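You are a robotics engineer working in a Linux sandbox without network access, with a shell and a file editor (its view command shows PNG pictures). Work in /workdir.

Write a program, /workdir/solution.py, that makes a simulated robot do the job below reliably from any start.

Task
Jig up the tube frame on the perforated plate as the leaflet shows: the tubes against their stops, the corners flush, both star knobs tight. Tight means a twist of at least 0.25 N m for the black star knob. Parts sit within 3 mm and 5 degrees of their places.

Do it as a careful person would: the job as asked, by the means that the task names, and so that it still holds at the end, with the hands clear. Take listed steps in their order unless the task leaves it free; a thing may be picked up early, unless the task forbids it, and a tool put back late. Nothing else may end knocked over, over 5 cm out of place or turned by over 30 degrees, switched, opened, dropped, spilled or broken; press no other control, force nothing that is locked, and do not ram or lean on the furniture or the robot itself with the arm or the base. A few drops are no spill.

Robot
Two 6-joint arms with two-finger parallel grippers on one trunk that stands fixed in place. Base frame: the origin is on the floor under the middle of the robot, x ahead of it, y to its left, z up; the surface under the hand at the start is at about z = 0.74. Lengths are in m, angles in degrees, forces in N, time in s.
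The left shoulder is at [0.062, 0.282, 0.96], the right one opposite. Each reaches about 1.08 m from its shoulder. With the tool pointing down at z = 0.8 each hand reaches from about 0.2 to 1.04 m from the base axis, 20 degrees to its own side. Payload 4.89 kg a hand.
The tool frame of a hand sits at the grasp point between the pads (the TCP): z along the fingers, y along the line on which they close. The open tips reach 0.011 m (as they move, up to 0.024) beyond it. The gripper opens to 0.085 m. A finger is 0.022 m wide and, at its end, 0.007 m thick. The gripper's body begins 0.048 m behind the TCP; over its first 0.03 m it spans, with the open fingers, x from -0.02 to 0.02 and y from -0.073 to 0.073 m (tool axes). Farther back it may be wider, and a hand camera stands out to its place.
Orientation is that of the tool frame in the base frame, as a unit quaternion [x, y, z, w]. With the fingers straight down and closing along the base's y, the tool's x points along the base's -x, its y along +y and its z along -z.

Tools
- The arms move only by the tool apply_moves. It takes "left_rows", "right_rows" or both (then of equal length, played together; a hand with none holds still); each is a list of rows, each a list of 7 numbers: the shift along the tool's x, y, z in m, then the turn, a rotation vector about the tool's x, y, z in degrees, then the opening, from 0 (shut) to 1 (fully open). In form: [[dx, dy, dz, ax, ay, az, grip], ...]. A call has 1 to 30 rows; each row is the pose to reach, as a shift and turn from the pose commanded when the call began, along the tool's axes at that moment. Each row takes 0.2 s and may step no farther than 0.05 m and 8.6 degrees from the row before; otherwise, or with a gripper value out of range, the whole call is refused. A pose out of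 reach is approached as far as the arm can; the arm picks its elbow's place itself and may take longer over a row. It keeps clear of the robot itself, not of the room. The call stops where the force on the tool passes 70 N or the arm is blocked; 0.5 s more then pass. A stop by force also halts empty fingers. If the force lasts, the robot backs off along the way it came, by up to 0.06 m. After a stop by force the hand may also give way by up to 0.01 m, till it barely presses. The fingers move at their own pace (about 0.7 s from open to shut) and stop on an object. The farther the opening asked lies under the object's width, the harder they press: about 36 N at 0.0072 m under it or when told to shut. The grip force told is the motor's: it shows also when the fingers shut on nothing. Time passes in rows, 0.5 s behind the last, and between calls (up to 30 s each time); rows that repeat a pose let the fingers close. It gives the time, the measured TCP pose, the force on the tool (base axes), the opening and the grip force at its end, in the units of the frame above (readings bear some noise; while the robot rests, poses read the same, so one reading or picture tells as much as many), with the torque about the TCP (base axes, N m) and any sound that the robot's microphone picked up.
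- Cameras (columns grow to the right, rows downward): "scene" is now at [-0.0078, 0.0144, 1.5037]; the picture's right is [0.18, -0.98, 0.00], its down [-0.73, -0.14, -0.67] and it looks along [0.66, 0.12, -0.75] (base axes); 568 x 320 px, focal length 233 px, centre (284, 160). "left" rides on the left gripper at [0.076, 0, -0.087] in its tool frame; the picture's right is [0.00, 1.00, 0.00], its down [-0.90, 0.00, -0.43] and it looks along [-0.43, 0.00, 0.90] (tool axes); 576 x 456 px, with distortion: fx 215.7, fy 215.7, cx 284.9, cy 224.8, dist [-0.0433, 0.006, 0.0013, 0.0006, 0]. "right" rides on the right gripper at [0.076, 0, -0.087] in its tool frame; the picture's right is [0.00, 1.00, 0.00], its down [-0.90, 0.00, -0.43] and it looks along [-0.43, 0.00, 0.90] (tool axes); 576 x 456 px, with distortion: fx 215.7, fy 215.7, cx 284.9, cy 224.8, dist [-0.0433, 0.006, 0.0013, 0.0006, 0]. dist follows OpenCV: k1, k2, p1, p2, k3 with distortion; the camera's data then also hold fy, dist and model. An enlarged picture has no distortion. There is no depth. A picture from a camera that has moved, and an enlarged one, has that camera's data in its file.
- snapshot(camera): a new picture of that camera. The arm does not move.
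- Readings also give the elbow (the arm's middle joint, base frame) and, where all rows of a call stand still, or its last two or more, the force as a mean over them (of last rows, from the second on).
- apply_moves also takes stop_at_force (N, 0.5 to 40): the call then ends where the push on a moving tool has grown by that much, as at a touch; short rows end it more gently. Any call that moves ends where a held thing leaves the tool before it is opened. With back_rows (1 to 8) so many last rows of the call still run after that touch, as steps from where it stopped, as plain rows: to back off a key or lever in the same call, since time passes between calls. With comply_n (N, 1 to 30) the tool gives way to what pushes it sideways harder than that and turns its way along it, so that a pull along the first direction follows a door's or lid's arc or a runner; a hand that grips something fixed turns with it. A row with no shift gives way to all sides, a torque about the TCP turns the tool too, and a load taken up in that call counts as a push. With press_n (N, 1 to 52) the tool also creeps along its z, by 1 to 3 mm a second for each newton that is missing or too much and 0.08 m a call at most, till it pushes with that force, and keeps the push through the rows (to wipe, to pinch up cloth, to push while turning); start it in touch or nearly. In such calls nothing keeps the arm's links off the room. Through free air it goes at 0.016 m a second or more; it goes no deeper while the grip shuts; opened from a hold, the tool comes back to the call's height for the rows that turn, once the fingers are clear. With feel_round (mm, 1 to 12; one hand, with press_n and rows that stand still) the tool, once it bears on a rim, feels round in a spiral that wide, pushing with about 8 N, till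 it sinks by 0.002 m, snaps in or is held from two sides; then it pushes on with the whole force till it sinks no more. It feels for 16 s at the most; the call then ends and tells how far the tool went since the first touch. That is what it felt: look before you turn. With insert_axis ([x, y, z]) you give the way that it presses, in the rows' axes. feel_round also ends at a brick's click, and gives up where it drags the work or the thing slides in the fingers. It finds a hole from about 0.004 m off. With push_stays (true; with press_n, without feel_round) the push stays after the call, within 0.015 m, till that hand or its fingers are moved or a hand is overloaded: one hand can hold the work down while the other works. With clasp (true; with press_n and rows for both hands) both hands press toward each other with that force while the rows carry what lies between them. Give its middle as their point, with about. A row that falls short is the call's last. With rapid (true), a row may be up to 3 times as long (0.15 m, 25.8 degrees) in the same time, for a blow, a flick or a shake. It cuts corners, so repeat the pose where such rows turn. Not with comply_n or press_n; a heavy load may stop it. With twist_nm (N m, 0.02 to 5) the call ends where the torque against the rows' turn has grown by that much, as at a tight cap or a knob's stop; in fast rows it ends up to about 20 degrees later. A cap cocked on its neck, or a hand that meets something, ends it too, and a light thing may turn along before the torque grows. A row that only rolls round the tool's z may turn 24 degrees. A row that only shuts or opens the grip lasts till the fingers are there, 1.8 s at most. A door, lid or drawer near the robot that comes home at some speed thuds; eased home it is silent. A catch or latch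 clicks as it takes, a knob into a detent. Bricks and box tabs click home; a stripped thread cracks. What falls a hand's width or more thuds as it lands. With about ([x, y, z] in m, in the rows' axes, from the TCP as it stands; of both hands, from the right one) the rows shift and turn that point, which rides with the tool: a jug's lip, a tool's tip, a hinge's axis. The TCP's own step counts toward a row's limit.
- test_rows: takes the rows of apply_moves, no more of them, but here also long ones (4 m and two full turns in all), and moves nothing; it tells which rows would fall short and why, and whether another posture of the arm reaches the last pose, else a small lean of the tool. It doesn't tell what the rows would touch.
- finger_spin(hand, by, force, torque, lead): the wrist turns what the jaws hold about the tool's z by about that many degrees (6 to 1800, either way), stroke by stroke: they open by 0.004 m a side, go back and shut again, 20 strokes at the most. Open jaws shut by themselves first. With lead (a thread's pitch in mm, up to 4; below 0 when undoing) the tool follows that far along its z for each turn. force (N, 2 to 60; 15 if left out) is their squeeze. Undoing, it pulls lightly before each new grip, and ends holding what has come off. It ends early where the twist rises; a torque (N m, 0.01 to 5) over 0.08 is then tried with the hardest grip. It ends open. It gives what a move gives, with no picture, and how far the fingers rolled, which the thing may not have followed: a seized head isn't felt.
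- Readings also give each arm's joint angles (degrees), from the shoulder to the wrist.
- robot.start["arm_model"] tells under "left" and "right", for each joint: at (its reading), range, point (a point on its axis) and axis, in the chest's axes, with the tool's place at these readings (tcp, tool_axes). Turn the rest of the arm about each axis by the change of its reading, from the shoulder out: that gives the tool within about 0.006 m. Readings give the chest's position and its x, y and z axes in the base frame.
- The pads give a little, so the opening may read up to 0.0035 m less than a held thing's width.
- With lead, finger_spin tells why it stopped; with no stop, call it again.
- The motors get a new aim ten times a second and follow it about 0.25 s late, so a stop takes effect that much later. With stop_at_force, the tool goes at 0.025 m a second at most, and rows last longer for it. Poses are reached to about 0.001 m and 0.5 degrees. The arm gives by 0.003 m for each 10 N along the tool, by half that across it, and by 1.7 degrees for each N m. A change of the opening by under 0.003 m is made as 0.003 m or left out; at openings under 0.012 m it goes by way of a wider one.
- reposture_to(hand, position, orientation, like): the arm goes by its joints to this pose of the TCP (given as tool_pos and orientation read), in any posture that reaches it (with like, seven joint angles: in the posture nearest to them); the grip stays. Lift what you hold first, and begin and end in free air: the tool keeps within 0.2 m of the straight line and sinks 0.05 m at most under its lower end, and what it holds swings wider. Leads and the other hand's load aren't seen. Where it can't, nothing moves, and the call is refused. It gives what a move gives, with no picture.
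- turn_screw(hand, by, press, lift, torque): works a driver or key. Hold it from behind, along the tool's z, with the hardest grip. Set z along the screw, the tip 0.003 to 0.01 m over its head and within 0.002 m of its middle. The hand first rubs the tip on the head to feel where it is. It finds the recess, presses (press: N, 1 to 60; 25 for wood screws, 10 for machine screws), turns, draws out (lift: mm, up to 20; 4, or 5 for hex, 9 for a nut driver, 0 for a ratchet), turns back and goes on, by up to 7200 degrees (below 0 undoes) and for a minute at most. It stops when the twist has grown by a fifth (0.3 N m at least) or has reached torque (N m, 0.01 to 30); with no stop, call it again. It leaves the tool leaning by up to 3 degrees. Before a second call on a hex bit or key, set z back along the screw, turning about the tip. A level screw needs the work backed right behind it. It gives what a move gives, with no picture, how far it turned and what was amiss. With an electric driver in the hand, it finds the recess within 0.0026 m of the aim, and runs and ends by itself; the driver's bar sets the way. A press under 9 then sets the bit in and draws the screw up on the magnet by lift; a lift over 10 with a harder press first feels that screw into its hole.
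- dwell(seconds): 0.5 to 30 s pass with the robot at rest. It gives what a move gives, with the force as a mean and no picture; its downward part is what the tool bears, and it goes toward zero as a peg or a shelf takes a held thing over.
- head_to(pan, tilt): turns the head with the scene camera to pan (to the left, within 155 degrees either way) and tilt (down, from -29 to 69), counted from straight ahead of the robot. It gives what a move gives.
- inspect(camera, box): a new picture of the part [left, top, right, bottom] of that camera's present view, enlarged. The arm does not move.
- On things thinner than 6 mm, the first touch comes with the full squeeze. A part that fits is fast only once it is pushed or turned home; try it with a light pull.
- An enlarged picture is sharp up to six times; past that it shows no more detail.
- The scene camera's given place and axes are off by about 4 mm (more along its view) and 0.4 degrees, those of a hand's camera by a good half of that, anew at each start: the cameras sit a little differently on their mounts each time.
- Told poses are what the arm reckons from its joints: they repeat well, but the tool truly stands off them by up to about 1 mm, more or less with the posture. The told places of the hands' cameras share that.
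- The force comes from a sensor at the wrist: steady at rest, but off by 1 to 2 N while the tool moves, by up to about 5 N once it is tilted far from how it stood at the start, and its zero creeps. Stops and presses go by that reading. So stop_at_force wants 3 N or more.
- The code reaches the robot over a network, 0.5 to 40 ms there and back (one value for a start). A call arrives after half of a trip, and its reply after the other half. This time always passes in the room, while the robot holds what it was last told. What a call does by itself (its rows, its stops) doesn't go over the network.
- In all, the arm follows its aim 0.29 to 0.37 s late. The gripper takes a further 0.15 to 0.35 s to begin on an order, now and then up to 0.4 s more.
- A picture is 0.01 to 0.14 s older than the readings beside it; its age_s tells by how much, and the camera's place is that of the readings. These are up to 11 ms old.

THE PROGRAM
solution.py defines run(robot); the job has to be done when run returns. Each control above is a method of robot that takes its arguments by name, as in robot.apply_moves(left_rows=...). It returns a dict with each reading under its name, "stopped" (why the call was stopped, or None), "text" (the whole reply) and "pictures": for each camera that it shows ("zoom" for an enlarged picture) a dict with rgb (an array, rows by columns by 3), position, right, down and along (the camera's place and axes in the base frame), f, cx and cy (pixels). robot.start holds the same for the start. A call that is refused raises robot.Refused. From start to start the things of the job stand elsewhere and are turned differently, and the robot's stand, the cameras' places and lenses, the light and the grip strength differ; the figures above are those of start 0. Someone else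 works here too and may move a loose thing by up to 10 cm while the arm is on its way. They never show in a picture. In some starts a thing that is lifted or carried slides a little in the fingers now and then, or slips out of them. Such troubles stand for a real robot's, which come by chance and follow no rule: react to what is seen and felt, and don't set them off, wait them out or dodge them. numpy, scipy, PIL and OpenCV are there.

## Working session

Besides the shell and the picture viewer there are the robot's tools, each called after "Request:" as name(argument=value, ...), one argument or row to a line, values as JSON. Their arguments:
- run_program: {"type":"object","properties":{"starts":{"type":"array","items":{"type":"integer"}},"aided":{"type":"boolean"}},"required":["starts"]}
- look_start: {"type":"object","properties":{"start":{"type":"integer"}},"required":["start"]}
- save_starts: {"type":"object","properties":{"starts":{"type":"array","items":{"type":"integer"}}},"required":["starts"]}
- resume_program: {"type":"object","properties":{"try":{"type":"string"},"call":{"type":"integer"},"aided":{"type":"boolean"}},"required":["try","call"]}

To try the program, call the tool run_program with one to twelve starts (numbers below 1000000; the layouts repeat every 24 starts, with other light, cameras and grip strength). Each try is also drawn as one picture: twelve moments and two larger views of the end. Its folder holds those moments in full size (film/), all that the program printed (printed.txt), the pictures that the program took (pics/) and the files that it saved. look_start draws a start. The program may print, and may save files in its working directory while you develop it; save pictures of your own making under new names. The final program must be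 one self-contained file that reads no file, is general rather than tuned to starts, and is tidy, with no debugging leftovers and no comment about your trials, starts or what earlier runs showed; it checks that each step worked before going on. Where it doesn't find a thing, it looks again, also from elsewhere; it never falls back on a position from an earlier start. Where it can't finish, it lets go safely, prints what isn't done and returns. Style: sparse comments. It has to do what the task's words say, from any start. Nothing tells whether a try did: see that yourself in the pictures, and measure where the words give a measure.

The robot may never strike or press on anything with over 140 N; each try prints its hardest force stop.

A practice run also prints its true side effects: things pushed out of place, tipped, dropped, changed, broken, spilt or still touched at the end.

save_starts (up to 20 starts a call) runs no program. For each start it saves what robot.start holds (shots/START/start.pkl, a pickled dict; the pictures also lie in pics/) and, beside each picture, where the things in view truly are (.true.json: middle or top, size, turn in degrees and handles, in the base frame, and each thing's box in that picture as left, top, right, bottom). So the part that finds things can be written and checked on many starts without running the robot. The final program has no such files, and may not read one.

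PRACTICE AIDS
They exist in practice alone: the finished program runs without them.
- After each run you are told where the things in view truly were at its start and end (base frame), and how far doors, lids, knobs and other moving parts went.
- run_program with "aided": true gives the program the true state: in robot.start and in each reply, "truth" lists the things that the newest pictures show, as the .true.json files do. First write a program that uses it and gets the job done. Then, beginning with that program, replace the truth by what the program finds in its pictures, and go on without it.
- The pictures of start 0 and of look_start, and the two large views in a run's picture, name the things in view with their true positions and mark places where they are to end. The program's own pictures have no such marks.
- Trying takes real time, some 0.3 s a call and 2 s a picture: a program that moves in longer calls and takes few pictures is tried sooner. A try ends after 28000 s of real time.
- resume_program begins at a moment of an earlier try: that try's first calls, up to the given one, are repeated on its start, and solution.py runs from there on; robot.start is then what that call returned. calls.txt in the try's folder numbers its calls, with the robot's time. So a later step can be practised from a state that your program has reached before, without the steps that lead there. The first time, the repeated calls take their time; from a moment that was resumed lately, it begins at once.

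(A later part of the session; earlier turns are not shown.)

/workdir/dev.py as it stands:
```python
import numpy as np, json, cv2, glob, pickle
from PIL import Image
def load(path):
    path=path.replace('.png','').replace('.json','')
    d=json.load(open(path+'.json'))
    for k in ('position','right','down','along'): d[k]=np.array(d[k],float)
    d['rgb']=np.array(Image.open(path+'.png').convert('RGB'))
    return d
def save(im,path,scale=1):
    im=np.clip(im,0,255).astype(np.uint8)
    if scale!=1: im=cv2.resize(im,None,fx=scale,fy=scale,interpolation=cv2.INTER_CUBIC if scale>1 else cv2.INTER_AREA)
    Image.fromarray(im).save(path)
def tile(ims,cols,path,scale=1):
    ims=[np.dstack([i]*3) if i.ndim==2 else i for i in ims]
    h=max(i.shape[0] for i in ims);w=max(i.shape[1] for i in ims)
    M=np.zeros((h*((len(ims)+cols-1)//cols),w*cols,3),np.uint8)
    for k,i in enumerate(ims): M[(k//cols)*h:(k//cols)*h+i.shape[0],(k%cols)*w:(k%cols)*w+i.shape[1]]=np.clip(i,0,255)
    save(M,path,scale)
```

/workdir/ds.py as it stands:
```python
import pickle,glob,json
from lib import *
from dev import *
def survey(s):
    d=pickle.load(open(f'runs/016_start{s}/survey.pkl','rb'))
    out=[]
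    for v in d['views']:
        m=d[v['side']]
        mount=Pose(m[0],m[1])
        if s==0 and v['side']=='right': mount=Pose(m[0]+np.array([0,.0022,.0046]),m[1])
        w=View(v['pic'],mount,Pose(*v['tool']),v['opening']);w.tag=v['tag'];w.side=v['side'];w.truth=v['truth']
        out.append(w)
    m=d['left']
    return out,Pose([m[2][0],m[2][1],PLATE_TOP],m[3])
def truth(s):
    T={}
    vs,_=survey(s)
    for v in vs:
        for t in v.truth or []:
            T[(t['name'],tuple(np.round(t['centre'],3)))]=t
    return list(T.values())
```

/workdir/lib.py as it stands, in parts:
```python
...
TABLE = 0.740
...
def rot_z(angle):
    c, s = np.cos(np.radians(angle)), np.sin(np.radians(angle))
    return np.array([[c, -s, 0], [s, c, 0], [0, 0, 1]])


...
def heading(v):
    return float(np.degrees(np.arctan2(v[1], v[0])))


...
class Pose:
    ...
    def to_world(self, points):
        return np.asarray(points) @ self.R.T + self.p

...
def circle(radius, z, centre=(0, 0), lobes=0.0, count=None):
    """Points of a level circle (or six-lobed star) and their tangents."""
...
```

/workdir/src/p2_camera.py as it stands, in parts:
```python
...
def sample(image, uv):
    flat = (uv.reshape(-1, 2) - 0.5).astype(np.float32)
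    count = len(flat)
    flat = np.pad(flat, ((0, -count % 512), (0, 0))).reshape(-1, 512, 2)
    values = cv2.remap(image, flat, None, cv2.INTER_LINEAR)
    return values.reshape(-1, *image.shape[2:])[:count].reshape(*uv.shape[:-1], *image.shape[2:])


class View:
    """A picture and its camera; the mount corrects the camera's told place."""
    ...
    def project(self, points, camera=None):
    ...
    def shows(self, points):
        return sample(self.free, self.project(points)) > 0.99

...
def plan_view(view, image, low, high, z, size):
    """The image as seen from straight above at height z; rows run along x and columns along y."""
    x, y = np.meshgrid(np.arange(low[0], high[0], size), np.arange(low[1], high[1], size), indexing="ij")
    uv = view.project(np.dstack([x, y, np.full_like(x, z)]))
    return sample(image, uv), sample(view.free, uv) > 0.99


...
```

View /workdir/v/a.png

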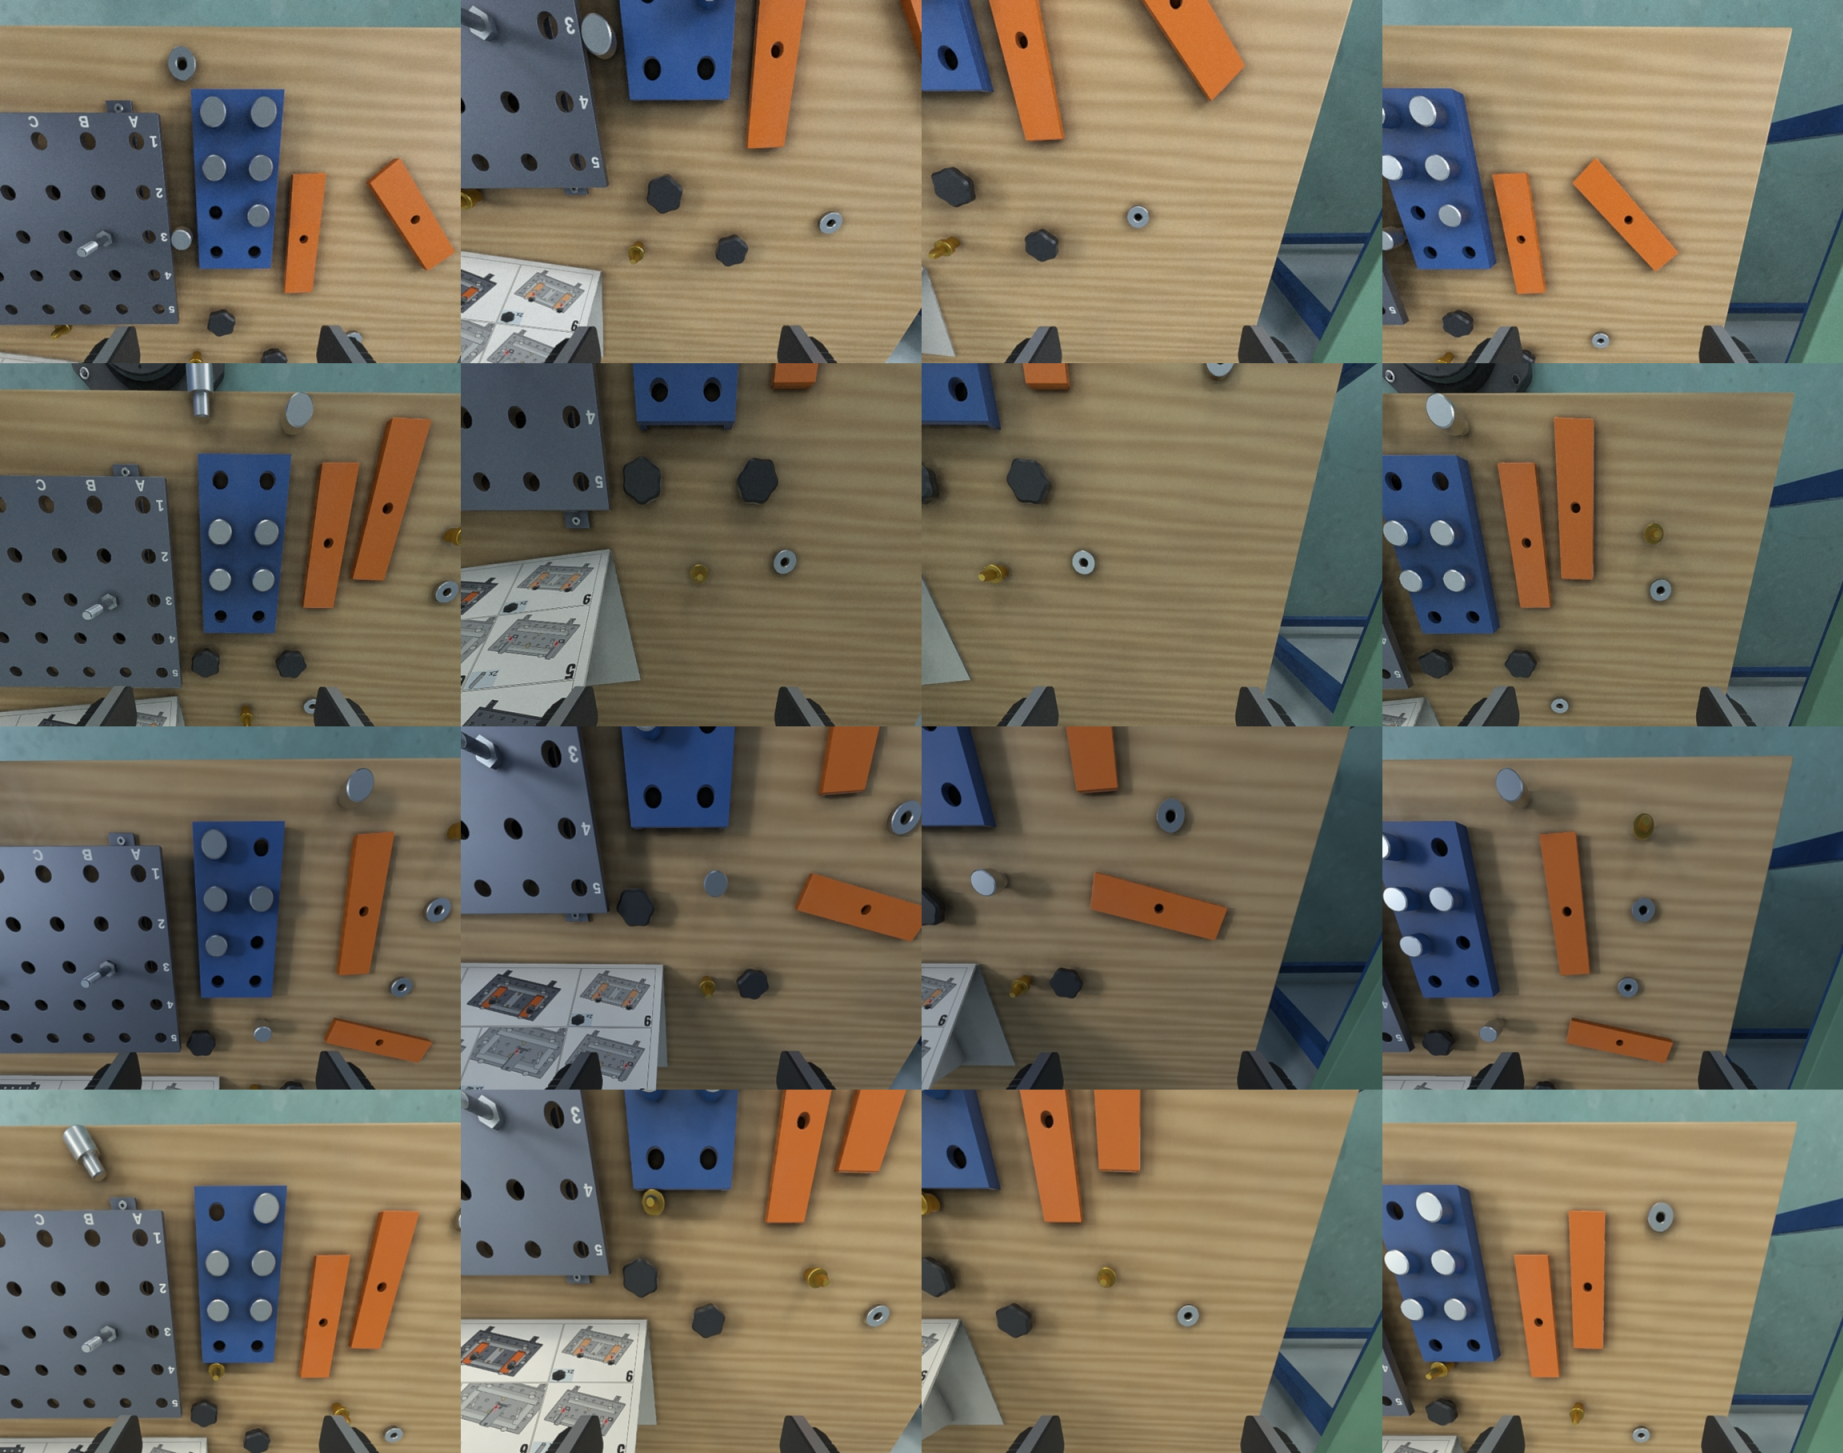

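```bash
cd /workdir && python - <<'E'
from ds import *
ims=[]
for s in (1,5):
    p=load(f'runs/016_start{s}/pics/000_scene.png')
    ims.append(cv2.resize(p['rgb'],None,fx=3,fy=3,interpolation=cv2.INTER_CUBIC))
tile(ims,1,'v/a.png',1)
E
ls runs/016_start1/film
```

```text
00_0s.png
01_5s.png
02_5s.png
03_13s.png
04_19s.png
05_19s.png
06_28s.png
07_28s.png
08_35s.png
09_42s.png
10_42s.png
11_44s.png
```

View /workdir/v/a.png

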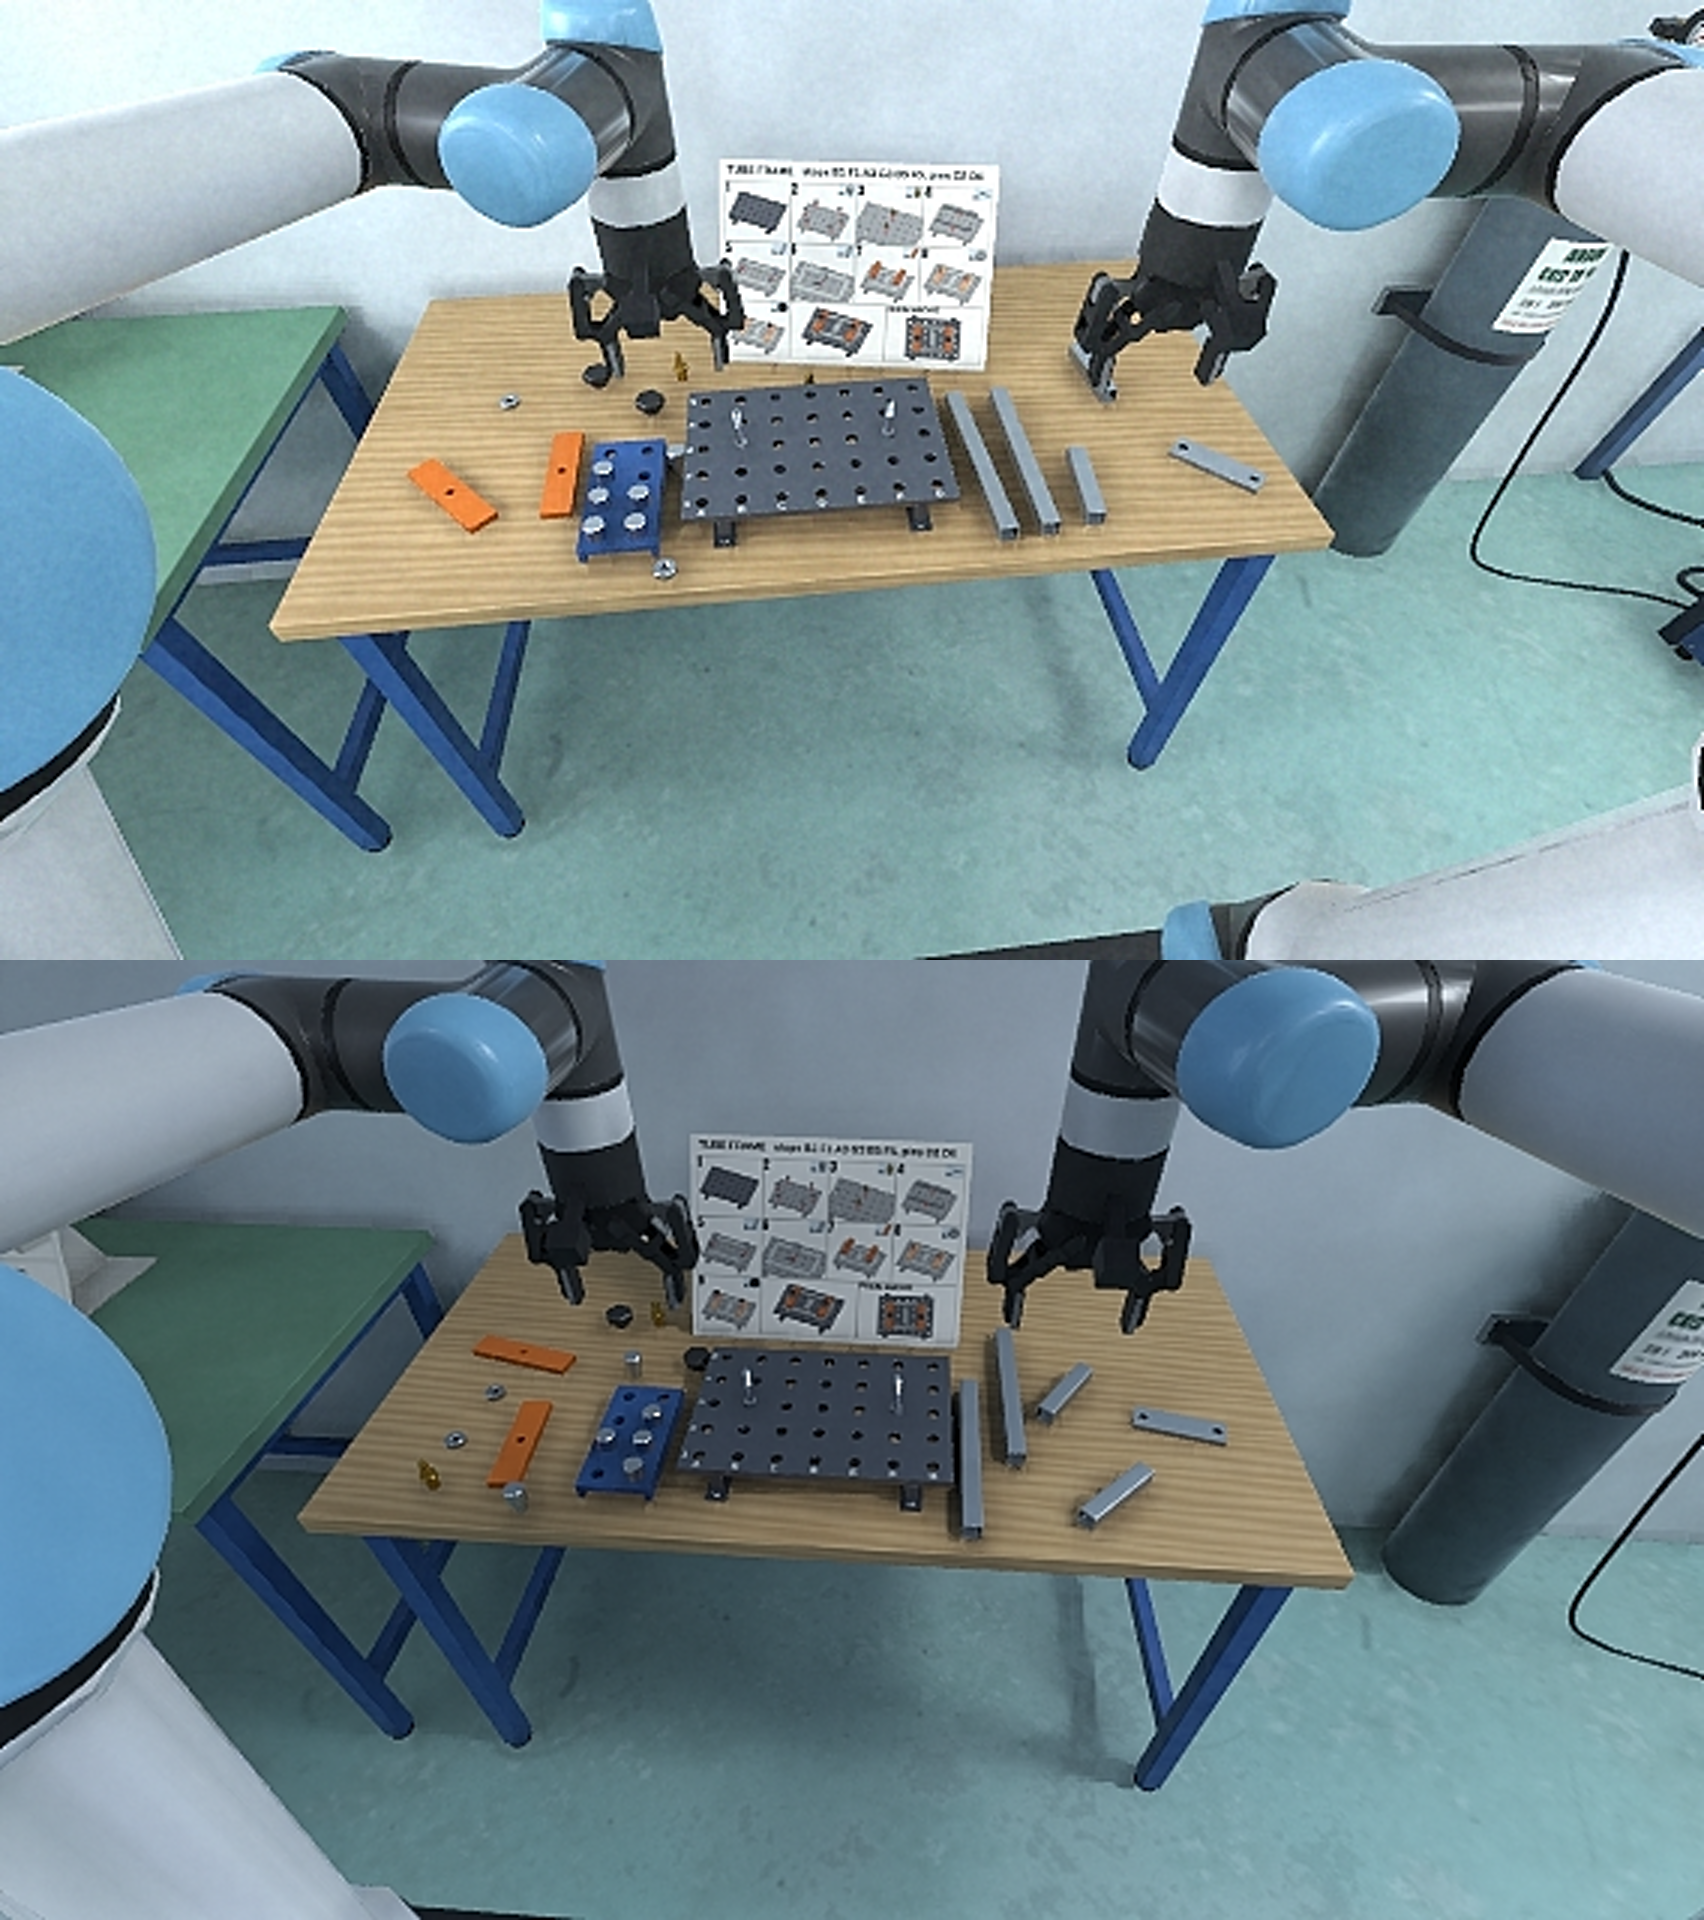

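View /workdir/runs/016_start1/film.png

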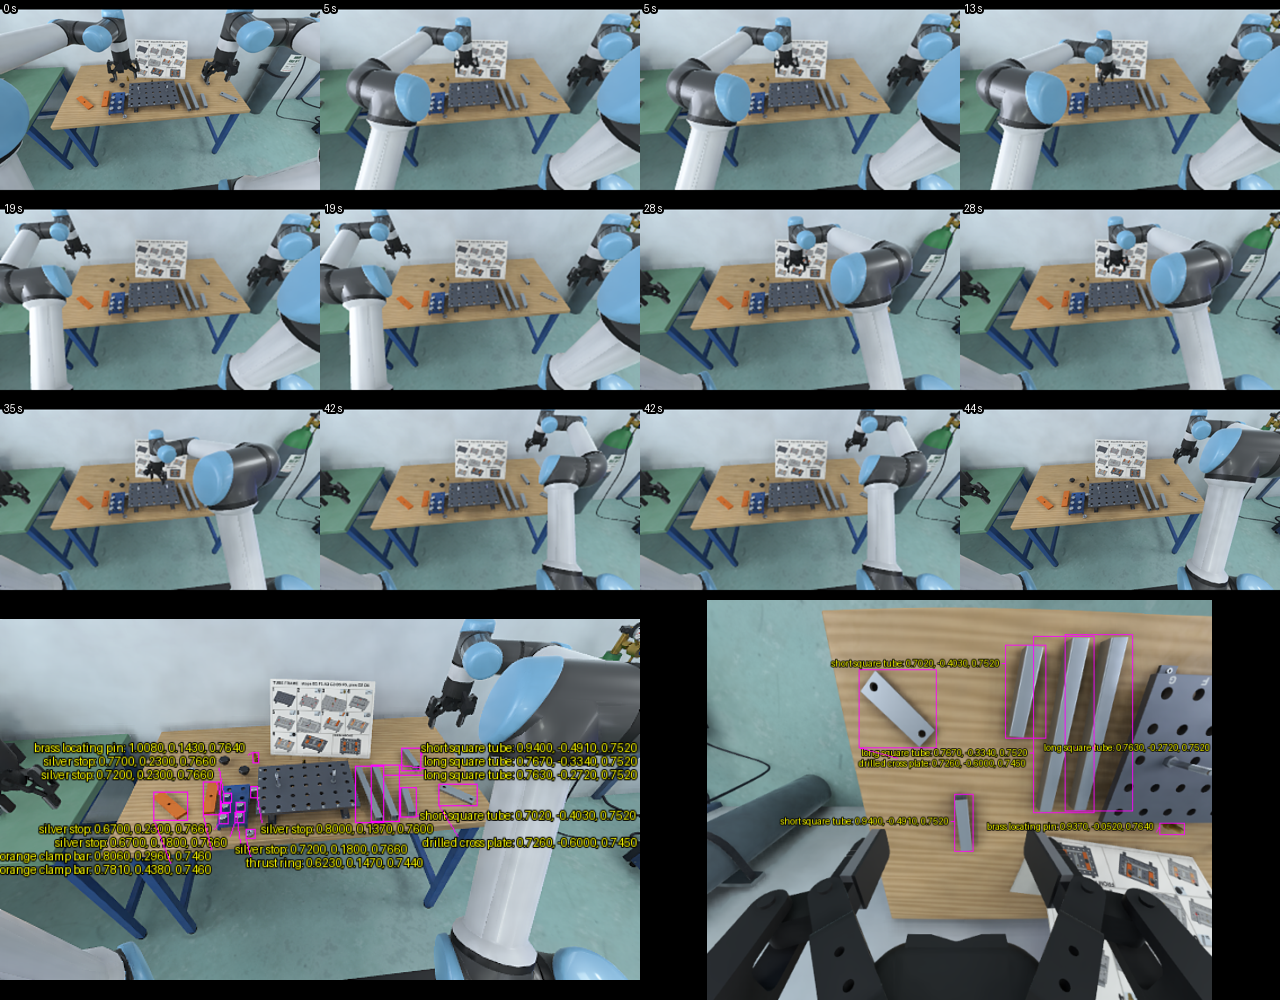

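```bash
cd /workdir && python - <<'E'
from ds import *
def ray(v,uv):
    d=np.r_[(np.array(uv)-v.centre)/v.f,1];return v.camera.R@d
def hit(v,uv,z):
    d=ray(v,uv);return v.camera.p+d*(z-v.camera.p[2])/d[2]
for s,c,tb in ((1,[(720,158),(998,165),(987,368),(728,362)],[(270,627),(1335,536),(432,301)]),(5,[(689,174),(972,182),(958,386),(694,375)],[(299,558),(1352,616),(1210,299)])):
    v=View(load(f'runs/016_start{s}/pics/000_scene.png'))
    c=np.array(c)/3
    a,b=hit(v,c[3],TABLE),hit(v,c[2],TABLE);print(a,b,np.linalg.norm(a-b),heading(a-b)-90)
    for z in (.96,.98,1.0,1.02):
        p,q=hit(v,c[0],z),hit(v,c[1],z);print(z,p,q,np.linalg.norm(p-q),np.linalg.norm(p-a))
    print([hit(v,np.array(t)/3,TABLE).round(3) for t in tb])
# plan views
ims=[]
for s in (0,4,1,8):
    vs,p=survey(s)
    low=p.p[:2]+[-.3,-.7];high=p.p[:2]+[.45,.7]
    acc=0;w=0
    for v in vs:
        if v.tag!='survey': continue
        im,seen=plan_view(v,v.rgb,low,high,TABLE,.0015)
        x,y=np.meshgrid(np.arange(low[0],high[0],.0015),np.arange(low[1],high[1],.0015),indexing='ij')
        ww=seen/(np.hypot(x-v.camera.p[0],y-v.camera.p[1])+.05)**12
        acc=acc+im*ww[...,None];w=w+ww
    ims.append((acc/(w[...,None]+1e-9))[::-1,::-1])
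tile(ims,2,'v/a.png')
E
```

```text
[1.05693877 0.08434153 0.74      ] [ 0.99797988 -0.33011437  0.74      ] 0.4186285214323213 -8.096352695085642
0.96 [1.32645214 0.07561204 0.96      ] [ 1.25170833 -0.37921066  0.96      ] 0.46092333616266 0.34801387862009353
0.98 [1.27793611 0.07254505 0.98      ] [ 1.20591769 -0.36569341  0.98      ] 0.4441166511612868 0.326464362592006
1.0 [1.22942008 0.06947807 1.        ] [ 1.16012705 -0.35217615  1.        ] 0.4273099661599136 0.31236312783141307
1.02 [1.18090405 0.06641109 1.02      ] [ 1.11433641 -0.3386589   1.02      ] 0.4105032811585404 0.3067391244531058
[array([0.594, 0.609, 0.74 ]), array([ 0.6  , -0.696,  0.74 ]), array([1.294, 0.612, 0.74 ])]
[0.98879041 0.33087176 0.74      ] [ 0.99110577 -0.08757528  0.74      ] 0.41845344610049995 0.31702689550722596
0.96 [1.22917613 0.35998911 0.96      ] [ 1.23280973 -0.09430465  0.96      ] 0.4543082884698379 0.3271591553812783
0.98 [1.18421802 0.34708158 0.98      ] [ 1.18771913 -0.09064723  0.98      ] 0.4377428084891692 0.3099269402303083
1.0 [1.13925991 0.33417404 1.        ] [ 1.14262853 -0.08698982  1.        ] 0.42117732850850054 0.30041966562719685
1.02 [1.0943018  0.32126651 1.02      ] [ 1.09753793 -0.0833324   1.02      ] 0.40461184852783194 0.2993742049591083
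[array([0.581, 0.744, 0.74 ]), array([ 0.587, -0.54 ,  0.74 ]), array([ 1.277, -0.543,  0.74 ])]
```

View /workdir/v/a.png

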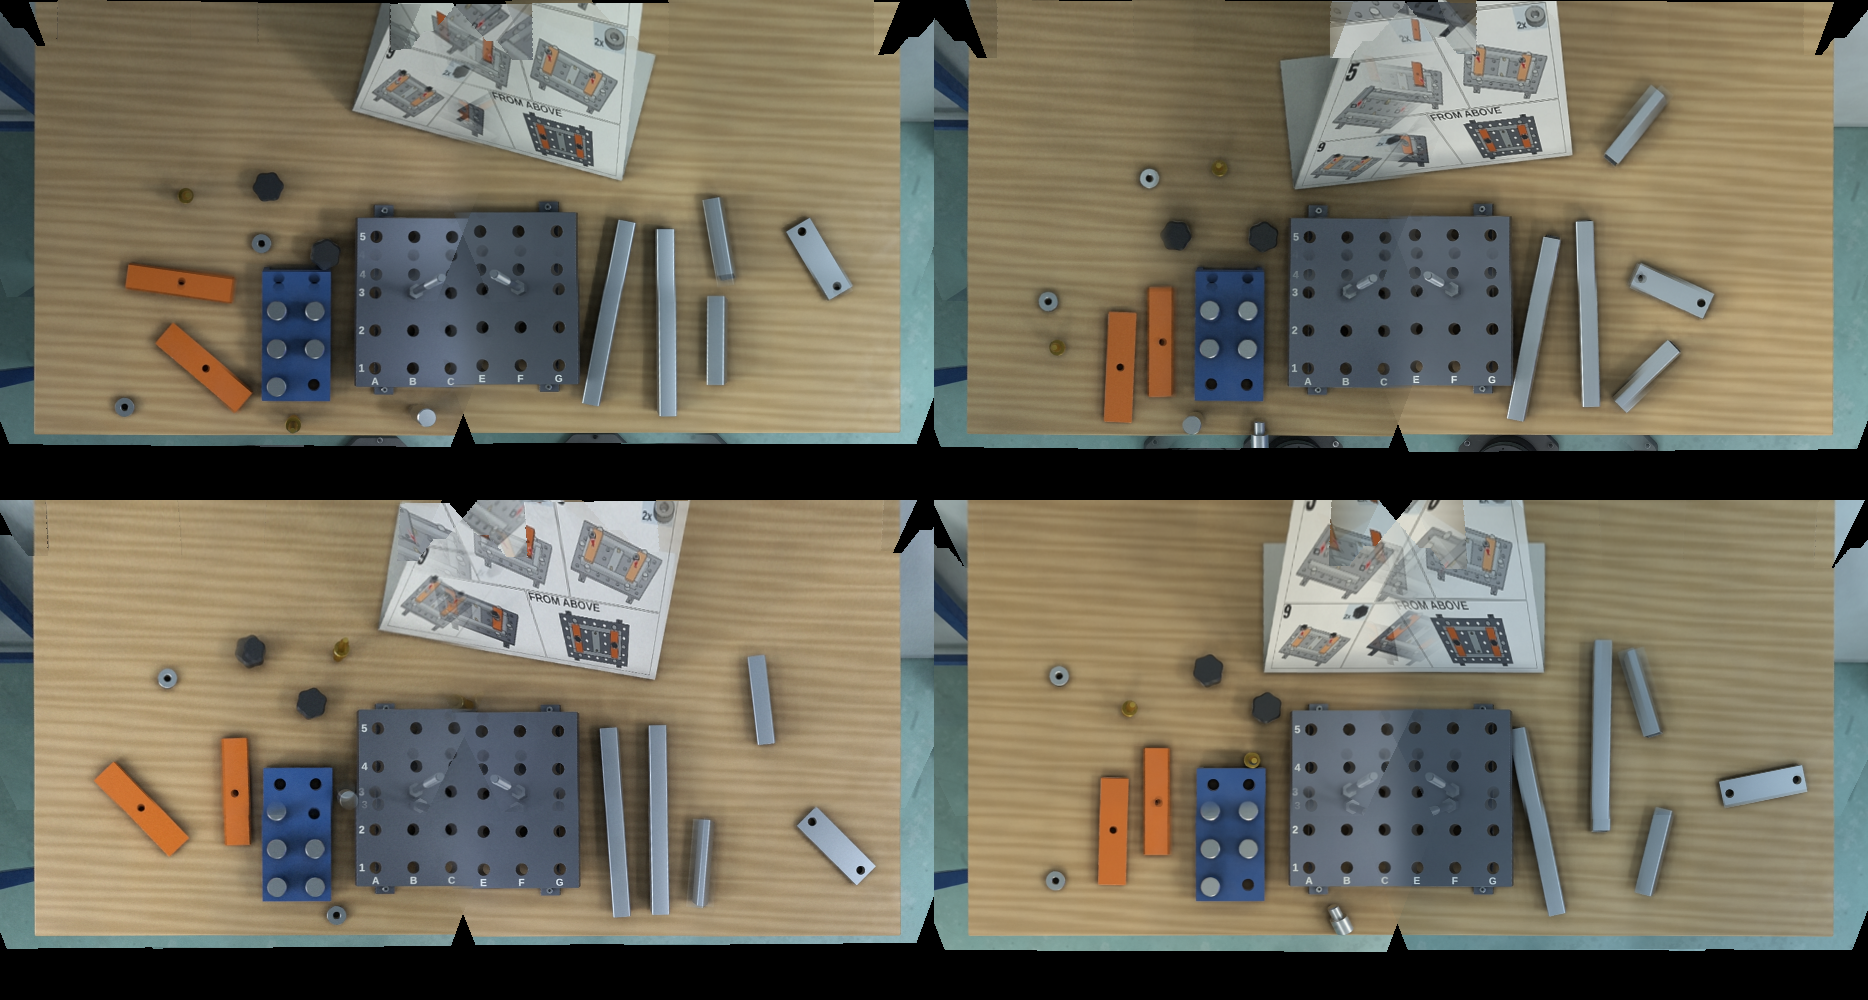

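```bash
cd /workdir
python - <<'E'
from ds import *
import matplotlib
E
python - <<'E'
from ds import *
from collections import defaultdict
S=defaultdict(list)
for s in range(12):
    vs,p=survey(s);T=truth(s)
    for v in vs:
        if v.tag!='survey': continue
        L=np.log(cv2.GaussianBlur(v.rgb,(0,0),1)+6)
        F=np.dstack([L[...,2]-L[...,1],L[...,1]-L[...,0],L.mean(2)])
        w=(F[...,0]<-.12)&(F[...,0]>-.6)&(F[...,1]<0)&(F[...,1]>-.4)&(v.free>0)
        wood=np.median(F[w],0);S['woodabs'].append(wood)
        S['wood']+=list(F[w][::400]-wood)
        def add(k,P):
            P=np.array(P);ok=v.shows(P)
            S[k]+=list(sample(F,v.project(P))[ok]-wood)
        add('plate',[p.to_world(np.array([x,y,0])) for x in(-.075,.025) for y in (-.125,-.025,.125)])
        add('rack',[p.to_world(np.array([x,.255,-.018])) for x in(-.1,.0,.035)])
        add('floor',[[p.p[0]-.215,p.p[1]+y,TABLE] for y in (-.5,-.4,.4,.5)])
        for t in T:
            c=np.array(t['centre']);top=np.r_[c[:2],t['foot_top_z'][1]];n=t['name'].split()[-1]
            if t['tilt']>5: add('lying',[c]);continue
            if n=='stop': add(n,top+circle(.006,0,count=4)[0])
            if n=='ring': add(n,top+circle(.0095,0,count=6)[0])
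            if n=='pin': add(n,c+circle(.003,0,count=4)[0])
            if n in('tube','plate'): add(n+'_',[top+rot_z(t['yaw'])@[x,0,0] for x in(-.03,0,.03)])
            if n=='bar': add(n,[top+rot_z(t['yaw']+90)@[x,0,0] for x in(-.04,.04)])
for k,x in S.items():
    q=np.percentile(x,[1,10,50,90,99],axis=0).T.round(2)
    print(f'{k:8}',len(x),*q)
E
```

```text
woodabs  96 [-0.31 -0.28 -0.25 -0.21 -0.19] [-0.17 -0.13 -0.11 -0.06 -0.03] [4.57 4.64 4.85 5.   5.09]
wood     37421 [-0.05 -0.02  0.    0.03  0.1 ] [-0.05 -0.02 -0.    0.02  0.05] [-0.99 -0.35 -0.    0.11  0.19]
plate    108 [0.37 0.38 0.4  0.42 0.44] [0.21 0.22 0.24 0.26 0.27] [-0.68 -0.51 -0.31 -0.12  0.02]
rack     101 [0.6  0.66 0.73 0.77 0.78] [0.35 0.43 0.54 0.61 0.63] [-0.6  -0.5  -0.39 -0.28 -0.14]
floor    72 [0.24 0.25 0.27 0.29 0.3 ] [0.31 0.33 0.36 0.41 0.42] [-0.13 -0.08  0.05  0.17  0.22]
stop     524 [0.27 0.31 0.33 0.35 0.38] [0.17 0.2  0.24 0.26 0.27] [-0.2  -0.14  0.07  0.41  0.68]
pin      200 [-1.13 -1.   -0.79 -0.48 -0.18] [-0.24 -0.19 -0.15 -0.06  0.02] [-1.29 -1.06 -0.83 -0.59 -0.16]
tube_    394 [0.3  0.32 0.34 0.36 0.38] [0.19 0.21 0.24 0.25 0.27] [-0.3  -0.13  0.06  0.25  0.45]
bar      118 [-0.56 -0.5  -0.42 -0.35 -0.3 ] [-0.47 -0.46 -0.43 -0.41 -0.4 ] [-0.36 -0.3  -0.22 -0.16 -0.11]
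ring     394 [0.28 0.31 0.33 0.35 0.38] [0.18 0.21 0.24 0.26 0.27] [-0.2  -0.12  0.04  0.22  0.37]
plate_   8 [-0.03 -0.02  0.04  0.34  0.35] [-0.03 -0.02  0.02  0.23  0.24] [-0.24 -0.2   0.05  0.3   0.33]
lying    4 [0.29 0.31 0.36 0.36 0.36] [0.19 0.2  0.23 0.24 0.24] [-0.26 -0.22 -0.1   0.04  0.08]Traceback (most recent call last):
  File "<stdin>", line 2, in <module>
ModuleNotFoundError: No module named 'matplotlib'
```

```bash
cd /workdir && python - <<'E'
from ds import *
def ramp(x,a,b): return np.clip((x-a)/(b-a),0,1)
ims=[]
for s,k in ((5,4),(4,3),(1,11),(7,3)):
    vs,p=survey(s);v=vs[k]
    L=np.log(cv2.GaussianBlur(v.rgb,(0,0),1)+6)
    F=np.dstack([L[...,2]-L[...,1],L[...,1]-L[...,0],L.mean(2)])
    w=(F[...,0]<-.12)&(F[...,0]>-.45)&(F[...,1]<0.02)&(F[...,1]>-.25)
    a,b,l=np.moveaxis(F-np.median(F[w],0),-1,0)
    cool=2*a+1.4*b;green=b-.73*a
    grey=ramp(cool,.2,.55)*ramp(cool,1.9,1.5)*ramp(green,.14,.08)
    metal=grey*ramp(l,-1,0);black=ramp(l,-.4,-.7)*ramp(cool,.1,.4)*ramp(cool,1.7,1.3)
    orange=ramp(b,-.22,-.35);brass=ramp(a,-.15,-.4)*(1-orange);blue=ramp(cool,1.4,1.8)
    ims+=[v.rgb,np.dstack([metal,metal,metal])*255,np.dstack([orange+brass,brass+black,blue])*255]
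tile(ims,3,'v/a.png',0.9)
E
```

```text
(no output)
```

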